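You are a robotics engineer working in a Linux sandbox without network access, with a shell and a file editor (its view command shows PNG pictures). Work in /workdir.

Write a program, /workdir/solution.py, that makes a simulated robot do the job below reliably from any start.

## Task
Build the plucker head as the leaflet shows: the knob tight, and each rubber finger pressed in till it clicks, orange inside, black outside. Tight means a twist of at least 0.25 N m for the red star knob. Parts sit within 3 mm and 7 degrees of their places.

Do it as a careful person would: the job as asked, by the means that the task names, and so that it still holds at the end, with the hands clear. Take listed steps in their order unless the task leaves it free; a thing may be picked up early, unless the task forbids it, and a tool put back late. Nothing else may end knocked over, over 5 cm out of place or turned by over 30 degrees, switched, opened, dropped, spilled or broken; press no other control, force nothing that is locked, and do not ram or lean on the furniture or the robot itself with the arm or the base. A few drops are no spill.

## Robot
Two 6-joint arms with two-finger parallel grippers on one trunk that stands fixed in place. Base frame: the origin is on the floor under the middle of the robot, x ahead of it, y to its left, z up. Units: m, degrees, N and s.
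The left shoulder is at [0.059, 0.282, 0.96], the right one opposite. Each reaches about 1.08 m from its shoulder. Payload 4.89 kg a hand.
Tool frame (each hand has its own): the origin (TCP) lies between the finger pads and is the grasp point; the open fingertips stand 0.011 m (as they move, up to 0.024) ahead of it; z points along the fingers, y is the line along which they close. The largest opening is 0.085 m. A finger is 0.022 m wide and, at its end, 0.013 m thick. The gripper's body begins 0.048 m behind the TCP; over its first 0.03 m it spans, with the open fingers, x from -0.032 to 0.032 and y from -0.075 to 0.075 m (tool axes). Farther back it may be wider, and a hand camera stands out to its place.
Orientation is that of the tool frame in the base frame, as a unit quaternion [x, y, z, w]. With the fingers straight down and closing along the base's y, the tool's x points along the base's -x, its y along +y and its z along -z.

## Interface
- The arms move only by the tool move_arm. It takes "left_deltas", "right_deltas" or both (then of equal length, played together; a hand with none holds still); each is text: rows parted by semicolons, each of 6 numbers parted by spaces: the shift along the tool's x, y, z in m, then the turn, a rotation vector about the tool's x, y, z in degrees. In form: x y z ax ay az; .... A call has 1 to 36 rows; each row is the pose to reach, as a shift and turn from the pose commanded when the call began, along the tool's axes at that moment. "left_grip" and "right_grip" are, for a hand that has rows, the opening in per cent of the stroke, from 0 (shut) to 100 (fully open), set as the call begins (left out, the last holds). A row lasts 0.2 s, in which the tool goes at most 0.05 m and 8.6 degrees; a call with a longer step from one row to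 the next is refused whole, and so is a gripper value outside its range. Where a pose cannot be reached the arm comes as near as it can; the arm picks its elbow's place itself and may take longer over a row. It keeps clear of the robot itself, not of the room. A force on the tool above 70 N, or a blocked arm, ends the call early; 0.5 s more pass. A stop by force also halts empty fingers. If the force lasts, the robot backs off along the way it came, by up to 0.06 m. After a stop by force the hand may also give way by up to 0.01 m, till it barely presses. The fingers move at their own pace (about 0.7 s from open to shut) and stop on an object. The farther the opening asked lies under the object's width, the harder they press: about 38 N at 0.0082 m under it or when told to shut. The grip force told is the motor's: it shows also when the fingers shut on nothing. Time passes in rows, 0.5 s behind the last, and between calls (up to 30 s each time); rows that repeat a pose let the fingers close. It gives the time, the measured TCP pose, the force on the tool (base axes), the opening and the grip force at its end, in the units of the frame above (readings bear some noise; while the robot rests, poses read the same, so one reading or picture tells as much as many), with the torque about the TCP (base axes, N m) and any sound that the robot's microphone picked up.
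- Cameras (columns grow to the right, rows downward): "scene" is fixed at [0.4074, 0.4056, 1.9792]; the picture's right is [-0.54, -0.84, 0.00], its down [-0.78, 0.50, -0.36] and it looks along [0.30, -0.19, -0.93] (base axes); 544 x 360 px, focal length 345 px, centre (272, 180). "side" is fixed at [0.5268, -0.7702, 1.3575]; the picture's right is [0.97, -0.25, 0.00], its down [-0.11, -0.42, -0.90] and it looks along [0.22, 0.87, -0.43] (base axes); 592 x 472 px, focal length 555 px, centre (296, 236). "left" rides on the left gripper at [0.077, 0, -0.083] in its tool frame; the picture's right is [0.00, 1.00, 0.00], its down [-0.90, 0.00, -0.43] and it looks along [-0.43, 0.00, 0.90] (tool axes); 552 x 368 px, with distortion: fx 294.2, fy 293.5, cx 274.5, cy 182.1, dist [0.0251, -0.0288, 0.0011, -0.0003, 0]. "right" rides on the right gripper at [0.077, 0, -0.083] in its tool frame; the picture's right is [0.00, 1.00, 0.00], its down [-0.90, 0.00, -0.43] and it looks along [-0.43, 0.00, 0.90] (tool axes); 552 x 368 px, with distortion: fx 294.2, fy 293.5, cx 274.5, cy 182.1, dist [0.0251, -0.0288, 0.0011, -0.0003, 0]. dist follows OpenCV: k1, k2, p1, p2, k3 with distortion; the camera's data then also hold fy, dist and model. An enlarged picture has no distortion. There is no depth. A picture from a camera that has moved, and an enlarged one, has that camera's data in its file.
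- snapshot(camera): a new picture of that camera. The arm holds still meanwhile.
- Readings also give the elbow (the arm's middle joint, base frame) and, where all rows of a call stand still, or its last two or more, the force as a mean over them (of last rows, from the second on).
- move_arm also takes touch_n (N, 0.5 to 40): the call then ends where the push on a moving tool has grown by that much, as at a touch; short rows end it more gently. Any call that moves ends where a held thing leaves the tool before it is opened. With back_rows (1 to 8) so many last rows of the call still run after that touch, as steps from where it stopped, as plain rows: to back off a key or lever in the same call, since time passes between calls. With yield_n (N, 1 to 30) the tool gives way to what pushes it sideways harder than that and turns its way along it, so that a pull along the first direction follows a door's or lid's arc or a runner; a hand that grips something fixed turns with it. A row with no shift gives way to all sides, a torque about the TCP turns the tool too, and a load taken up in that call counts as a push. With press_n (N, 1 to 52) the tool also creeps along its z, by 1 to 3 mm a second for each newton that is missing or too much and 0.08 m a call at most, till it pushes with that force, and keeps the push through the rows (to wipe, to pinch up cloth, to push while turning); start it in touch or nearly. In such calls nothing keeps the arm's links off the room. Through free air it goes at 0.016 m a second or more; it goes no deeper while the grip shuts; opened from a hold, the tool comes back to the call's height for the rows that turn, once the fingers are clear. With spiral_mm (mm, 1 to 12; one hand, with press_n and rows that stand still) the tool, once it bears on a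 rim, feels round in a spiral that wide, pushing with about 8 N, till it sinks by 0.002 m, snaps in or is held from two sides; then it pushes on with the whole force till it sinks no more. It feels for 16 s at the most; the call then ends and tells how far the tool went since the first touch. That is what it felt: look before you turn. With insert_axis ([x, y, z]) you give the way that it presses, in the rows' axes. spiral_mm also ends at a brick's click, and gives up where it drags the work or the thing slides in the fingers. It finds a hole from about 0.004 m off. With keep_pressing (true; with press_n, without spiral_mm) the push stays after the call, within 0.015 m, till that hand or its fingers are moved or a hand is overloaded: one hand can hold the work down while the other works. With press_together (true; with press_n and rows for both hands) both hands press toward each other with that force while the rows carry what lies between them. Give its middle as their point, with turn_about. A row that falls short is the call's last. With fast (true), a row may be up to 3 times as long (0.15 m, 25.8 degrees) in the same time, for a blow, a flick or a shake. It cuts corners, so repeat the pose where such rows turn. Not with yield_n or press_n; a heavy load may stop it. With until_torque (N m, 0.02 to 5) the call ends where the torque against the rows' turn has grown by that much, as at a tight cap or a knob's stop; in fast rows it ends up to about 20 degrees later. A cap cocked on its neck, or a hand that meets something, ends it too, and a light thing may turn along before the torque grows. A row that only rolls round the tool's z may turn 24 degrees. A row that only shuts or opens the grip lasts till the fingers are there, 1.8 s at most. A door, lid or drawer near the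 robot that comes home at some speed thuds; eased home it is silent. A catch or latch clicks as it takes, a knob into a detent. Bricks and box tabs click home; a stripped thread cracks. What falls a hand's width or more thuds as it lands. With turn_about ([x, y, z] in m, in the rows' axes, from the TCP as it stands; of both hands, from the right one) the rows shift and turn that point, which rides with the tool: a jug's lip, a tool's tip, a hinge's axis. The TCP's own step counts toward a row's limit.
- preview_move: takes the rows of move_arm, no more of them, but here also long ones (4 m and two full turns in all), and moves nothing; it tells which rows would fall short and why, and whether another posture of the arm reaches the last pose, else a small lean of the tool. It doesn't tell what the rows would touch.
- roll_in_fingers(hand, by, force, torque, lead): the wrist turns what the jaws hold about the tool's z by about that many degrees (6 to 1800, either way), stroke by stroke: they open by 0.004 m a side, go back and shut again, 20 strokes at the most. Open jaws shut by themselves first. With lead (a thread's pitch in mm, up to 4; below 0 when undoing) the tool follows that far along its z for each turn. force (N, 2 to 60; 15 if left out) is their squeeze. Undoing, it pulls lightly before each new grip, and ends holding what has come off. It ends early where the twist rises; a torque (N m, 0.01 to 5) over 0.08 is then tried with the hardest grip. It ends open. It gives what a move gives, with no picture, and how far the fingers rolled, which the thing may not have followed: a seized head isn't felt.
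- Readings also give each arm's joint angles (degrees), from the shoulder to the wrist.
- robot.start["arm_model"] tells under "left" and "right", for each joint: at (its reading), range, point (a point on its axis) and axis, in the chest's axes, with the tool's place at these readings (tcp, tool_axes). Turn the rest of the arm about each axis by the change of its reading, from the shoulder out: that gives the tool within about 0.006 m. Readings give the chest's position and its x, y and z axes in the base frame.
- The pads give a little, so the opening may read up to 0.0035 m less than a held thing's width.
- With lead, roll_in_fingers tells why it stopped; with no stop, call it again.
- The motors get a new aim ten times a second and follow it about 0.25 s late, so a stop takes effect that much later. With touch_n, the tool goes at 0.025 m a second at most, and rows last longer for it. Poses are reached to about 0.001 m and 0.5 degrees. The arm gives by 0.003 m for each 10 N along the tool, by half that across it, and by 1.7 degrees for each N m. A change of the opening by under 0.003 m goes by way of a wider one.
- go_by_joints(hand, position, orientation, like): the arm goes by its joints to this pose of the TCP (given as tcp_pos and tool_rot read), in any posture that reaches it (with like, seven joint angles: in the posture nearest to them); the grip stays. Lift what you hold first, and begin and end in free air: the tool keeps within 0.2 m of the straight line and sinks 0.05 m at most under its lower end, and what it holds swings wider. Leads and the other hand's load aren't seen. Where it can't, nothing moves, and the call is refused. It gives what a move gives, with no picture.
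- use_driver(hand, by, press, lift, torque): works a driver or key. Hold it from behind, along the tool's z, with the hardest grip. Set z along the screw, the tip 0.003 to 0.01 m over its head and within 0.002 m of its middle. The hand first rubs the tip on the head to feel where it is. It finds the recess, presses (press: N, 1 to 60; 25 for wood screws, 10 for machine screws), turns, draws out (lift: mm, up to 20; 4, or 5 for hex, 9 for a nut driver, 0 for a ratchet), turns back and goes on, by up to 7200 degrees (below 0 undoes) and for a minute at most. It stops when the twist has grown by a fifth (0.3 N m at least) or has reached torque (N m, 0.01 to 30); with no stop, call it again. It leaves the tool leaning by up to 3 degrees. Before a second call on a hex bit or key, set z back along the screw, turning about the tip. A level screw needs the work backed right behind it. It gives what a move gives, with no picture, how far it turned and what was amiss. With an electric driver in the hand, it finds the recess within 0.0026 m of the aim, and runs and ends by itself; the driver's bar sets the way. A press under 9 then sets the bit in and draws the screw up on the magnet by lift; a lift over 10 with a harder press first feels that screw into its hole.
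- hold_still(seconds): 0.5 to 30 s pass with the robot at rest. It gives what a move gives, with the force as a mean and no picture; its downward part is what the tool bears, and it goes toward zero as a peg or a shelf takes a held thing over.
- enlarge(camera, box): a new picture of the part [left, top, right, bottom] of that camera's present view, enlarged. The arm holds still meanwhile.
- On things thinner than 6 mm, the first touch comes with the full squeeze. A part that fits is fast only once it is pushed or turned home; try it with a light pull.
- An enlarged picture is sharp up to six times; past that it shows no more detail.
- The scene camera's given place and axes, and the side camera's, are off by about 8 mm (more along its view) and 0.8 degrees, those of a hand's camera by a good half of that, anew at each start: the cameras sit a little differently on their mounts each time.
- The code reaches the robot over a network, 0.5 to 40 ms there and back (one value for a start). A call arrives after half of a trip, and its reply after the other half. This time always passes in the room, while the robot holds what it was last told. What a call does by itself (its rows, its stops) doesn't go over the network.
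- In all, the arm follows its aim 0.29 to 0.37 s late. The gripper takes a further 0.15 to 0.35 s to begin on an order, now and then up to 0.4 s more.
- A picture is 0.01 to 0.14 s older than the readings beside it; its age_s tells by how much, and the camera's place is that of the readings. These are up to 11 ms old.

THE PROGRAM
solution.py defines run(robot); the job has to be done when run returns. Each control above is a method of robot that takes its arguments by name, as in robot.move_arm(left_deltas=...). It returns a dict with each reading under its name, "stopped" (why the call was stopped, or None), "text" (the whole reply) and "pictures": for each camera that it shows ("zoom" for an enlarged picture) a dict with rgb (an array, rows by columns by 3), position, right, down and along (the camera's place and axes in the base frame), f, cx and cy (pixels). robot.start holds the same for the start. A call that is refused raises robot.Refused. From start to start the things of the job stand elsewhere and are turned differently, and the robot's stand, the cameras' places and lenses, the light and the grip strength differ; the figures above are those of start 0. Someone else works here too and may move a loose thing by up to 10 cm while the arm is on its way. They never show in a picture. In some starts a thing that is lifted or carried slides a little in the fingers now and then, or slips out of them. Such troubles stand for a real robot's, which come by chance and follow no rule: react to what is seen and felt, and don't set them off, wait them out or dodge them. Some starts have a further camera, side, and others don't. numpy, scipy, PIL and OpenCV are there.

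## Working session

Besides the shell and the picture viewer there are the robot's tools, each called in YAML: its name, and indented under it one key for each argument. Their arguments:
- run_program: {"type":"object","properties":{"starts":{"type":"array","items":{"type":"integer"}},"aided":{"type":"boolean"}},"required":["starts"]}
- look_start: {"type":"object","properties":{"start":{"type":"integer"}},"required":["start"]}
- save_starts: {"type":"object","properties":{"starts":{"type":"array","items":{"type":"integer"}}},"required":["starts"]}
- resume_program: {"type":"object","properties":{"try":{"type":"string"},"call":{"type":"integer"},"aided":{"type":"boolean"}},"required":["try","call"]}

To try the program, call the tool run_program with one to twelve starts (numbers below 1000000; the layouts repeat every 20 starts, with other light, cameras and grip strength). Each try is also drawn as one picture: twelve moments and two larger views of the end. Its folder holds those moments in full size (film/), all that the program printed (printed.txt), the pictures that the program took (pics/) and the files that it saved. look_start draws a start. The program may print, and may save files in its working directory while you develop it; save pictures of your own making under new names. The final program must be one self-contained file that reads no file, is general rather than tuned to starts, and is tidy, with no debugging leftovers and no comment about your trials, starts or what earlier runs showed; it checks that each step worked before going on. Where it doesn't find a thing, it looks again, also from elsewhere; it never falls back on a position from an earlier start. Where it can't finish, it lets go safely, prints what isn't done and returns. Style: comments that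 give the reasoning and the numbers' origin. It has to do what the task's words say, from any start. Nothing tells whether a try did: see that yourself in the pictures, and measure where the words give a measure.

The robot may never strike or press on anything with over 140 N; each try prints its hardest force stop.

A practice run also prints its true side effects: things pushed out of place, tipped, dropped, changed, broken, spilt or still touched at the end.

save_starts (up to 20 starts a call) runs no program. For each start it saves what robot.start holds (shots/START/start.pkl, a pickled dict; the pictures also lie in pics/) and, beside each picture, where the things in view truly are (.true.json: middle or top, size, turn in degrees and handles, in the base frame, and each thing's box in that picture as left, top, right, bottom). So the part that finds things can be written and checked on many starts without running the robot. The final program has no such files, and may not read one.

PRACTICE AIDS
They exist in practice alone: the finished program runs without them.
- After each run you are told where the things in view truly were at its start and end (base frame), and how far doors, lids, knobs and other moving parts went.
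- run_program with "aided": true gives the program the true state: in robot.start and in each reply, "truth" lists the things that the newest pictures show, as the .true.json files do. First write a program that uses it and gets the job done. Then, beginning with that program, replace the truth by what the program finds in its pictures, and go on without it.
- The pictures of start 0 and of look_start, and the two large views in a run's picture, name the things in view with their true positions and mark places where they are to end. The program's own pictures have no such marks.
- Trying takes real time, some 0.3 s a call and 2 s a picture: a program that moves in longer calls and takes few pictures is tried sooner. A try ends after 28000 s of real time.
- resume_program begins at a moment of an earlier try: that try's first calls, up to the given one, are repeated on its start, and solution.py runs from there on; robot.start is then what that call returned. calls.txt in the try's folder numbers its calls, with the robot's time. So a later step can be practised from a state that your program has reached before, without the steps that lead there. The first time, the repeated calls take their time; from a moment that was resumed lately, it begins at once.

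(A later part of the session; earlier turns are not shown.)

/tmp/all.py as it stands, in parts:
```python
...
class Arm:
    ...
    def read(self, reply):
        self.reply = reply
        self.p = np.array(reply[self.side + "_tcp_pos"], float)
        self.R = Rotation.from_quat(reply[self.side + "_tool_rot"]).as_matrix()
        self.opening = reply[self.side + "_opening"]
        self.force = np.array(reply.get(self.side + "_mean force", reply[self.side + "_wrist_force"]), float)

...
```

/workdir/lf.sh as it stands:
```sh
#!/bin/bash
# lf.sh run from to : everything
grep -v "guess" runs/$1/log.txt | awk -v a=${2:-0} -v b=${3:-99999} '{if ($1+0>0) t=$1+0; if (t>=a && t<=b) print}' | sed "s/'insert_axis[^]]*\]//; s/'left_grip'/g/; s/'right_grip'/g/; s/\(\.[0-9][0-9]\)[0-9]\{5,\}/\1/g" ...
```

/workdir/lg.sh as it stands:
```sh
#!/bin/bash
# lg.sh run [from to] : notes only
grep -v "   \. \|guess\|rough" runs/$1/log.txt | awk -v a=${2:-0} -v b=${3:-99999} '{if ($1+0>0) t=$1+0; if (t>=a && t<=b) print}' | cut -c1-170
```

run_program:
  starts: [3,14,18,19,1,6,9,12]
  aided: true

```text
start 3: the program ran to its end; ended at 1410 s after 671 calls; force stops 0; side effects: none; picture: runs/038_start3/film.png
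truly, at the start (base frame, m): plucker hub middle [0.74, -0.028, 0.891], turned -89.0 degrees; blue seal ring middle [0.819, 0.473, 0.846], turned -164.0 degrees; white finger plate middle [0.832, 0.275, 0.859], turned -70.0 degrees; brass washer middle [0.688, 0.094, 0.844], turned 25.0 degrees; red star knob middle [0.671, 0.231, 0.854], turned 174.0 degrees; black rubber finger middle [0.649, -0.145, 0.888], turned -61.0 degrees; black rubber finger middle [0.7, -0.35, 0.894], turned -90.0 degrees; black rubber finger middle [0.636, -0.499, 0.888], turned 92.0 degrees; black rubber finger middle [0.839, -0.519, 0.888], turned 9.0 degrees; black rubber finger middle [0.623, -0.318, 0.888], turned -107.0 degrees; black rubber finger middle [0.628, -0.234, 0.888], turned -102.0 degrees; black rubber finger middle [0.809, -0.166, 0.888], turned 174.0 degrees; black rubber finger middle [0.824, -0.35, 0.894], turned -90.0 degrees; orange rubber finger middle [0.859, -0.139, 0.888], turned 73.0 degrees; orange rubber finger middle [0.76, -0.145, 0.888], turned -55.0 degrees; orange rubber finger middle [0.685, -0.53, 0.888], turned -29.0 degrees
truly, at the end (base frame, m): plucker hub middle [0.74, -0.028, 0.891], turned -89.0 degrees; blue seal ring middle [0.74, -0.027, 0.882], turned 159.0 degrees; white finger plate middle [0.739, -0.028, 0.903], turned -89.0 degrees; brass washer middle [0.739, -0.028, 0.923], turned 53.0 degrees; red star knob middle [0.74, -0.028, 0.938], turned 111.0 degrees; black rubber finger middle [0.768, 0.044, 0.939], turned -46.0 degrees; black rubber finger middle [0.668, 0.001, 0.939], turned -90.0 degrees; black rubber finger middle [0.71, -0.099, 0.939], turned 137.0 degrees; black rubber finger middle [0.81, 0.003, 0.939],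 turned 69.0 degrees; black rubber finger middle [0.769, -0.098, 0.939], turned -107.0 degrees; black rubber finger middle [0.811, -0.056, 0.939], turned -81.0 degrees; black rubber finger middle [0.709, 0.043, 0.939], turned 159.0 degrees; black rubber finger middle [0.668, -0.058, 0.939], turned -80.0 degrees; orange rubber finger middle [0.785, -0.027, 0.939], turned 88.0 degrees; orange rubber finger middle [0.739, 0.018, 0.939], turned -84.0 degrees; orange rubber finger middle [0.74, -0.074, 0.939], turned 6.0 degrees
INJECT rise orange
the orange part left the right hand
INJECT rise orange
the orange part left the right hand
INJECT rise orange
the orange part left the right hand
INJECT rise black
the black part left the left hand
the black part left the right hand
The plucker head is built.

start 14: the program ran to its end; ended at 1276 s after 644 calls; force stops 0; side effects: none; picture: runs/038_start14/film.png
truly, at the start (base frame, m): plucker hub middle [0.816, 0.154, 0.891], turned -77.0 degrees; blue seal ring middle [0.655, 0.239, 0.846], turned -90.0 degrees; white finger plate middle [0.832, 0.425, 0.859], turned -70.0 degrees; brass washer middle [0.684, 0.425, 0.848], turned -90.0 degrees; red star knob middle [0.687, 0.343, 0.854], turned -90.0 degrees; black rubber finger middle [0.763, -0.022, 0.888], turned -8.0 degrees; black rubber finger middle [0.639, -0.031, 0.888], turned 10.0 degrees; black rubber finger middle [0.7, -0.26, 0.894], turned -90.0 degrees; black rubber finger middle [0.667, 0.015, 0.888], turned 173.0 degrees; black rubber finger middle [0.647, -0.333, 0.888], turned -107.0 degrees; black rubber finger middle [0.627, -0.209, 0.888], turned 109.0 degrees; black rubber finger middle [0.91, -0.165, 0.855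], turned -96.0 degrees; black rubber finger middle [0.829, 0.023, 0.888], turned -89.0 degrees; orange rubber finger middle [0.629, -0.284, 0.888], turned -70.0 degrees; orange rubber finger middle [0.676, 0.097, 0.888], turned 145.0 degrees; orange rubber finger middle [0.715, -0.33, 0.888], turned -141.0 degrees
truly, at the end (base frame, m): plucker hub middle [0.816, 0.154, 0.891], turned -77.0 degrees; blue seal ring middle [0.817, 0.154, 0.882], turned -129.0 degrees; white finger plate middle [0.816, 0.153, 0.903], turned -77.0 degrees; brass washer middle [0.815, 0.155, 0.923], turned -105.0 degrees; red star knob middle [0.816, 0.154, 0.938], turned -121.0 degrees; black rubber finger middle [0.86, 0.09, 0.939], turned 0.0 degrees; black rubber finger middle [0.74, 0.167, 0.939], turned 2.0 degrees; black rubber finger middle [0.878, 0.198, 0.939], turned 15.0 degrees; black rubber finger middle [0.771, 0.216, 0.939], turned -164.0 degrees; black rubber finger middle [0.753, 0.109, 0.939], turned -63.0 degrees; black rubber finger middle [0.891, 0.14, 0.939], turned 109.0 degrees; black rubber finger middle [0.829, 0.229, 0.939], turned 35.0 degrees; black rubber finger middle [0.802, 0.077, 0.939], turned -85.0 degrees; orange rubber finger middle [0.86, 0.163, 0.939], turned -48.0 degrees; orange rubber finger middle [0.805, 0.198, 0.939], turned -134.0 degrees; orange rubber finger middle [0.771, 0.143, 0.939], turned -94.0 degrees
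INJECT rise orange
the orange part left the right hand
INJECT rise orange
the orange part left the right hand
INJECT carry orange
the orange part left the left hand
INJECT rise black
the black part left the left hand
The plucker head is built.

start 18: the program ran to its end; ended at 1050 s after 794 calls; force stops 0; side effects: none; picture: runs/038_start18/film.png
truly, at the start (base frame, m): plucker hub middle [0.747, 0.07, 0.891], turned -90.0 degrees; blue seal ring middle [0.687, 0.46, 0.85], turned -90.0 degrees; white finger plate middle [0.832, 0.375, 0.859], turned -70.0 degrees; brass washer middle [0.627, 0.363, 0.844], turned 37.0 degrees; red star knob middle [0.728, 0.198, 0.85], turned -86.0 degrees; black rubber finger middle [0.638, -0.045, 0.888], turned 132.0 degrees; black rubber finger middle [0.63, -0.255, 0.888], turned 86.0 degrees; black rubber finger middle [0.873, -0.038, 0.851], turned 144.0 degrees; black rubber finger middle [0.763, -0.072, 0.888], turned -133.0 degrees; black rubber finger middle [0.629, -0.142, 0.888], turned 117.0 degrees; black rubber finger middle [0.629, 0.125, 0.888], turned -117.0 degrees; black rubber finger middle [0.829, -0.204, 0.894], turned -102.0 degrees; black rubber finger middle [0.757, -0.373, 0.888], turned 47.0 degrees; orange rubber finger middle [0.825, -0.044, 0.889], turned 44.0 degrees; orange rubber finger middle [0.849, -0.398, 0.888], turned 72.0 degrees; orange rubber finger middle [0.707, -0.364, 0.888], turned 2.0 degrees
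truly, at the end (base frame, m): plucker hub middle [0.747, 0.07, 0.891], turned -90.0 degrees; blue seal ring middle [0.746, 0.07, 0.882], turned -144.0 degrees; white finger plate middle [0.748, 0.07, 0.904], turned -90.0 degrees; brass washer middle [0.747, 0.07, 0.923], turned 91.0 degrees; red star knob middle [0.725, 0.206, 0.86], turned -154.0 degrees; black rubber finger middle [0.638, -0.045, 0.888], turned 132.0 degrees; black rubber finger middle [0.63, -0.255, 0.888], turned 86.0 degrees; black rubber finger middle [0.873, -0.038, 0.851], turned 144.0 degrees; black rubber finger middle [0.763, -0.072, 0.888], turned -133.0 degrees; black rubber finger middle [0.629, -0.142, 0.888], turned 117.0 degrees; black rubber finger middle [0.629, 0.125, 0.888], turned -117.0 degrees; black rubber finger middle [0.829, -0.204, 0.894], turned -102.0 degrees; black rubber finger middle [0.757, -0.373, 0.888], turned 47.0 degrees; orange rubber finger middle [0.825, -0.044, 0.889], turned 44.0 degrees; orange rubber finger middle [0.849, -0.398, 0.888], turned 72.0 degrees; orange rubber finger middle [0.707, -0.364, 0.888], turned 2.0 degrees
INJECT rise plate
the plate part left the left hand
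INJECT rise washer
the washer part left the left hand
INJECT carry washer
the washer part left the left hand
the knob part is not where it was seen
the knob is nowhere to be seen
the knob is nowhere to be seen
the knob is nowhere to be seen
the knob is nowhere to be seen
the knob is nowhere to be seen
the knob is nowhere to be seen
the knob is nowhere to be seen
Giving up after 8 tries. Not done: knob, 4 orange finger(s), 8 black finger(s)

start 19: the program ran to its end; ended at 1835 s after 834 calls; force stops 3, the hardest at 70 N; side effects: none; picture: runs/038_start19/film.png
truly, at the start (base frame, m): plucker hub middle [0.747, 0.02, 0.891], turned -90.0 degrees; blue seal ring middle [0.704, 0.521, 0.846], turned -148.0 degrees; white finger plate middle [0.832, 0.325, 0.859], turned -70.0 degrees; brass washer middle [0.648, 0.341, 0.849], turned -150.0 degrees; red star knob middle [0.63, 0.193, 0.853], turned 70.0 degrees; black rubber finger middle [0.751, -0.118, 0.888], turned 155.0 degrees; black rubber finger middle [0.624, -0.231, 0.888], turned 53.0 degrees; black rubber finger middle [0.625, -0.334, 0.888], turned -1.0 degrees; black rubber finger middle [0.67, -0.09, 0.888], turned 101.0 degrees; black rubber finger middle [0.825, -0.36, 0.894], turned 139.0 degrees; black rubber finger middle [0.816, -0.092, 0.888], turned 99.0 degrees; black rubber finger middle [0.857, 0.013, 0.888], turned 93.0 degrees; black rubber finger middle [0.824, -0.3, 0.894], turned -90.0 degrees; orange rubber finger middle [0.642, -0.158, 0.888], turned -80.0 degrees; orange rubber finger middle [0.634, -0.035, 0.888], turned 104.0 degrees; orange rubber finger middle [0.845, -0.476, 0.888], turned -43.0 degrees
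truly, at the end (base frame, m): plucker hub middle [0.747, 0.02, 0.891], turned -90.0 degrees; blue seal ring middle [0.747, 0.021, 0.882], turned 168.0 degrees; white finger plate middle [0.746, 0.019, 0.903], turned -90.0 degrees; brass washer middle [0.747, 0.02, 0.923], turned -176.0 degrees; red star knob middle [0.747, 0.02, 0.938], turned 11.0 degrees; black rubber finger middle [0.776, 0.091, 0.939], turned 140.0 degrees; black rubber finger middle [0.818, -0.01, 0.939], turned 45.0 degrees; black rubber finger middle [0.675, -0.01, 0.939], turned 21.0 degrees; black rubber finger middle [0.717, 0.091, 0.939], turned 93.0 degrees; black rubber finger middle [0.675, 0.049, 0.939], turned 132.0 degrees; black rubber finger middle [0.818, 0.049, 0.939], turned 136.0 degrees; black rubber finger middle [0.717, -0.052, 0.939], turned 11.0 degrees; black rubber finger middle [0.776, -0.052, 0.939], turned -97.0 degrees; orange rubber finger middle [0.792, 0.019, 0.939], turned -66.0 degrees; orange rubber finger middle [0.746, 0.065, 0.939], turned 113.0 degrees; orange rubber finger middle [0.746, -0.027, 0.939], turned -6.0 degrees
INJECT carry black
the black part left the left hand
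the washer part left the left hand
the washer part left the left hand
the washer part left the left hand
the washer part left the left hand
INJECT rise washer
the washer part left the left hand
INJECT rise washer
the washer part left the left hand
INJECT rise washer
the washer part left the left hand
the orange finger slides in the jaws
The plucker head is built.

start 1: the program ran to its end; ended at 817 s after 655 calls; force stops 0; side effects: plucker washer on the floor; picture: runs/038_start1/film.png
truly, at the start (base frame, m): plucker hub middle [0.73, 0.073, 0.891], turned -93.0 degrees; blue seal ring middle [0.687, 0.46, 0.85], turned -90.0 degrees; white finger plate middle [0.832, 0.375, 0.859], turned -70.0 degrees; brass washer middle [0.628, 0.368, 0.844], turned -127.0 degrees; red star knob middle [0.653, 0.226, 0.853], turned -38.0 degrees; black rubber finger middle [0.858, -0.017, 0.888], turned 137.0 degrees; black rubber finger middle [0.637, -0.243, 0.888], turned -113.0 degrees; black rubber finger middle [0.642, -0.347, 0.888], turned -161.0 degrees; black rubber finger middle [0.785, -0.369, 0.888], turned -24.0 degrees; black rubber finger middle [0.762, -0.31, 0.894], turned -90.0 degrees; black rubber finger middle [0.632, -0.079, 0.888], turned 79.0 degrees; black rubber finger middle [0.824, -0.19, 0.894], turned -90.0 degrees; black rubber finger middle [0.709, -0.076, 0.888], turned 6.0 degrees; orange rubber finger middle [0.835, -0.386, 0.888], turned -86.0 degrees; orange rubber finger middle [0.772, -0.075, 0.888], turned -137.0 degrees; orange rubber finger middle [0.762, -0.25, 0.894], turned -90.0 degrees
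truly, at the end (base frame, m): plucker hub middle [0.73, 0.073, 0.891], turned -93.0 degrees; blue seal ring middle [0.729, 0.073, 0.882], turned -143.0 degrees; white finger plate middle [0.729, 0.073, 0.904], turned -94.0 degrees; brass washer middle [0.418, 0.384, 0.004], turned -3.0 degrees; red star knob middle [0.653, 0.226, 0.853], turned -39.0 degrees; black rubber finger middle [0.858, -0.017, 0.888], turned 137.0 degrees; black rubber finger middle [0.637, -0.243, 0.888], turned -113.0 degrees; black rubber finger middle [0.642, -0.347, 0.888], turned -161.0 degrees; black rubber finger middle [0.785, -0.369, 0.888], turned -24.0 degrees; black rubber finger middle [0.762, -0.31, 0.894], turned -90.0 degrees; black rubber finger middle [0.632, -0.079, 0.888], turned 79.0 degrees; black rubber finger middle [0.824, -0.19, 0.894], turned -90.0 degrees; black rubber finger middle [0.709, -0.076, 0.888], turned 6.0 degrees; orange rubber finger middle [0.835, -0.386, 0.888], turned -86.0 degrees; orange rubber finger middle [0.772, -0.075, 0.888], turned -137.0 degrees; orange rubber finger middle [0.762, -0.25, 0.894], turned -90.0 degrees
the washer part left the left hand
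the washer is nowhere to be seen
the washer is nowhere to be seen
the washer is nowhere to be seen
the washer is nowhere to be seen
the washer is nowhere to be seen
the washer is nowhere to be seen
the washer is nowhere to be seen
Giving up after 8 tries. Not done: washer, knob, 4 orange finger(s), 8 black finger(s)

start 6: the program ran to its end; ended at 673 s after 552 calls; force stops 0; side effects: none; picture: runs/038_start6/film.png
truly, at the start (base frame, m): plucker hub middle [0.731, 0.08, 0.891], turned 91.0 degrees; blue seal ring middle [0.687, 0.41, 0.85], turned -90.0 degrees; white finger plate middle [0.832, 0.325, 0.859], turned -70.0 degrees; brass washer middle [0.671, 0.51, 0.844], turned 57.0 degrees; red star knob middle [0.687, 0.243, 0.854], turned -90.0 degrees; black rubber finger middle [0.771, -0.038, 0.888], turned -142.0 degrees; black rubber finger middle [0.691, -0.098, 0.888], turned -115.0 degrees; black rubber finger middle [0.631, -0.148, 0.888], turned -93.0 degrees; black rubber finger middle [0.85, 0.024, 0.888], turned -122.0 degrees; black rubber finger middle [0.752, -0.431, 0.888], turned -8.0 degrees; black rubber finger middle [0.804, -0.169, 0.894], turned -78.0 degrees; black rubber finger middle [0.759, -0.09, 0.888], turned -28.0 degrees; black rubber finger middle [0.709, -0.439, 0.888], turned -94.0 degrees; orange rubber finger middle [0.668, -0.04, 0.888], turned 14.0 degrees; orange rubber finger middle [0.839, -0.413, 0.888], turned -81.0 degrees; orange rubber finger middle [0.848, -0.058, 0.888], turned 22.0 degrees
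truly, at the end (base frame, m): plucker hub middle [0.731, 0.08, 0.891], turned 91.0 degrees; blue seal ring middle [0.731, 0.08, 0.882], turned -143.0 degrees; white finger plate middle [0.746, 0.127, 0.919], turned -81.0 degrees; brass washer middle [0.671, 0.51, 0.844], turned 57.0 degrees; red star knob middle [0.687, 0.246, 0.854], turned -90.0 degrees; black rubber finger middle [0.771, -0.038, 0.888], turned -142.0 degrees; black rubber finger middle [0.691, -0.098, 0.888], turned -115.0 degrees; black rubber finger middle [0.631, -0.148, 0.888], turned -93.0 degrees; black rubber finger middle [0.85, 0.024, 0.888], turned -122.0 degrees; black rubber finger middle [0.752, -0.431, 0.888], turned -8.0 degrees; black rubber finger middle [0.804, -0.169, 0.894], turned -78.0 degrees; black rubber finger middle [0.759, -0.09, 0.888], turned -28.0 degrees; black rubber finger middle [0.709, -0.439, 0.888], turned -94.0 degrees; orange rubber finger middle [0.668, -0.04, 0.888], turned 14.0 degrees; orange rubber finger middle [0.839, -0.413, 0.888], turned -81.0 degrees; orange rubber finger middle [0.848, -0.058, 0.888], turned 22.0 degrees
INJECT carry plate
the plate part left the left hand
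the plate is nowhere to be seen
the plate is nowhere to be seen
the plate is nowhere to be seen
the plate is nowhere to be seen
the plate is nowhere to be seen
the plate is nowhere to be seen
the plate is nowhere to be seen
Giving up after 8 tries. Not done: plate, washer, knob, 4 orange finger(s), 8 black finger(s)

start 9: the program ran to its end; ended at 1187 s after 590 calls; force stops 0; side effects: none; picture: runs/038_start9/film.png
truly, at the start (base frame, m): plucker hub middle [0.798, 0.119, 0.891], turned 10.0 degrees; blue seal ring middle [0.687, 0.46, 0.85], turned -90.0 degrees; white finger plate middle [0.832, 0.375, 0.859], turned -70.0 degrees; brass washer middle [0.627, 0.412, 0.844], turned -2.0 degrees; red star knob middle [0.633, 0.31, 0.853], turned 10.0 degrees; black rubber finger middle [0.713, -0.01, 0.888], turned -83.0 degrees; black rubber finger middle [0.813, -0.406, 0.888], turned 78.0 degrees; black rubber finger middle [0.628, -0.082, 0.888], turned 2.0 degrees; black rubber finger middle [0.812, -0.042, 0.888], turned 20.0 degrees; black rubber finger middle [0.705, -0.439, 0.888], turned -166.0 degrees; black rubber finger middle [0.668, 0.056, 0.888], turned -15.0 degrees; black rubber finger middle [0.824, -0.19, 0.894], turned -90.0 degrees; black rubber finger middle [0.824, -0.25, 0.894], turned -90.0 degrees; orange rubber finger middle [0.737, -0.063, 0.888], turned -2.0 degrees; orange rubber finger middle [0.637, -0.337, 0.888], turned 177.0 degrees; orange rubber finger middle [0.762, -0.25, 0.894], turned -90.0 degrees
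truly, at the end (base frame, m): plucker hub middle [0.798, 0.119, 0.891], turned 10.0 degrees; blue seal ring middle [0.798, 0.119, 0.882], turned -143.0 degrees; white finger plate middle [0.799, 0.119, 0.903], turned -80.0 degrees; brass washer middle [0.799, 0.12, 0.923], turned -31.0 degrees; red star knob middle [0.798, 0.119, 0.938], turned -30.0 degrees; black rubber finger middle [0.864, 0.161, 0.939], turned -7.0 degrees; black rubber finger middle [0.724, 0.135, 0.939], turned 74.0 degrees; black rubber finger middle [0.815, 0.194, 0.939], turned 48.0 degrees; black rubber finger middle [0.874, 0.103, 0.939], turned 5.0 degrees; black rubber finger middle [0.734, 0.077, 0.939], turned -121.0 degrees; black rubber finger middle [0.84, 0.054, 0.939], turned -7.0 degrees; black rubber finger middle [0.757, 0.184, 0.939], turned -67.0 degrees; black rubber finger middle [0.782, 0.044, 0.939], turned -55.0 degrees; orange rubber finger middle [0.844, 0.127, 0.939], turned 6.0 degrees; orange rubber finger middle [0.754, 0.111, 0.939], turned -88.0 degrees; orange rubber finger middle [0.791, 0.164, 0.939], turned -60.0 degrees
INJECT rise washer
the washer part left the left hand
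INJECT rise washer
the washer part left the left hand
INJECT rise washer
the washer part left the left hand
INJECT rise orange
the orange part left the right hand
The plucker head is built.

start 12: the program ran to its end; ended at 1098 s after 535 calls; force stops 0; side effects: none; picture: runs/038_start12/film.png
truly, at the start (base frame, m): plucker hub middle [0.758, 0.092, 0.891], turned -103.0 degrees; blue seal ring middle [0.689, 0.456, 0.85], turned -90.0 degrees; white finger plate middle [0.834, 0.371, 0.859], turned -70.0 degrees; brass washer middle [0.696, 0.553, 0.844], turned -56.0 degrees; red star knob middle [0.669, 0.31, 0.855], turned -14.0 degrees; black rubber finger middle [0.7, -0.13, 0.894], turned -90.0 degrees; black rubber finger middle [0.645, -0.05, 0.888], turned -137.0 degrees; black rubber finger middle [0.643, -0.317, 0.888], turned 132.0 degrees; black rubber finger middle [0.644, -0.125, 0.888], turned -107.0 degrees; black rubber finger middle [0.783, -0.448, 0.888], turned 154.0 degrees; black rubber finger middle [0.785, -0.048, 0.888], turned -17.0 degrees; black rubber finger middle [0.621, -0.258, 0.888], turned 2.0 degrees; black rubber finger middle [0.91, -0.184, 0.855], turned 91.0 degrees; orange rubber finger middle [0.698, -0.066, 0.888], turned 117.0 degrees; orange rubber finger middle [0.625, 0.065, 0.888], turned 105.0 degrees; orange rubber finger middle [0.802, -0.387, 0.888], turned -19.0 degrees
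truly, at the end (base frame, m): plucker hub middle [0.758, 0.092, 0.891], turned -103.0 degrees; blue seal ring middle [0.757, 0.092, 0.882], turned -144.0 degrees; white finger plate middle [0.758, 0.091, 0.903], turned -102.0 degrees; brass washer middle [0.757, 0.092, 0.923], turned -119.0 degrees; red star knob middle [0.758, 0.092, 0.938], turned -90.0 degrees; black rubber finger middle [0.772, 0.015, 0.939], turned -97.0 degrees; black rubber finger middle [0.745, 0.167, 0.939], turned -122.0 degrees; black rubber finger middle [0.714, 0.028, 0.939], turned 155.0 degrees; black rubber finger middle [0.803, 0.154, 0.939], turned -69.0 degrees; black rubber finger middle [0.683, 0.078, 0.939], turned -162.0 degrees; black rubber finger middle [0.834, 0.105, 0.939], turned 5.0 degrees; black rubber finger middle [0.822, 0.047, 0.939], turned -13.0 degrees; black rubber finger middle [0.695, 0.135, 0.939], turned 130.0 degrees; orange rubber finger middle [0.803, 0.081, 0.939], turned 132.0 degrees; orange rubber finger middle [0.768, 0.136, 0.939], turned 91.0 degrees; orange rubber finger middle [0.714, 0.101, 0.939], turned 19.0 degrees
the knob part is not where it was seen
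INJECT rise knob
the knob part left the left hand
INJECT carry orange
the orange part left the left hand
The plucker head is built.
```

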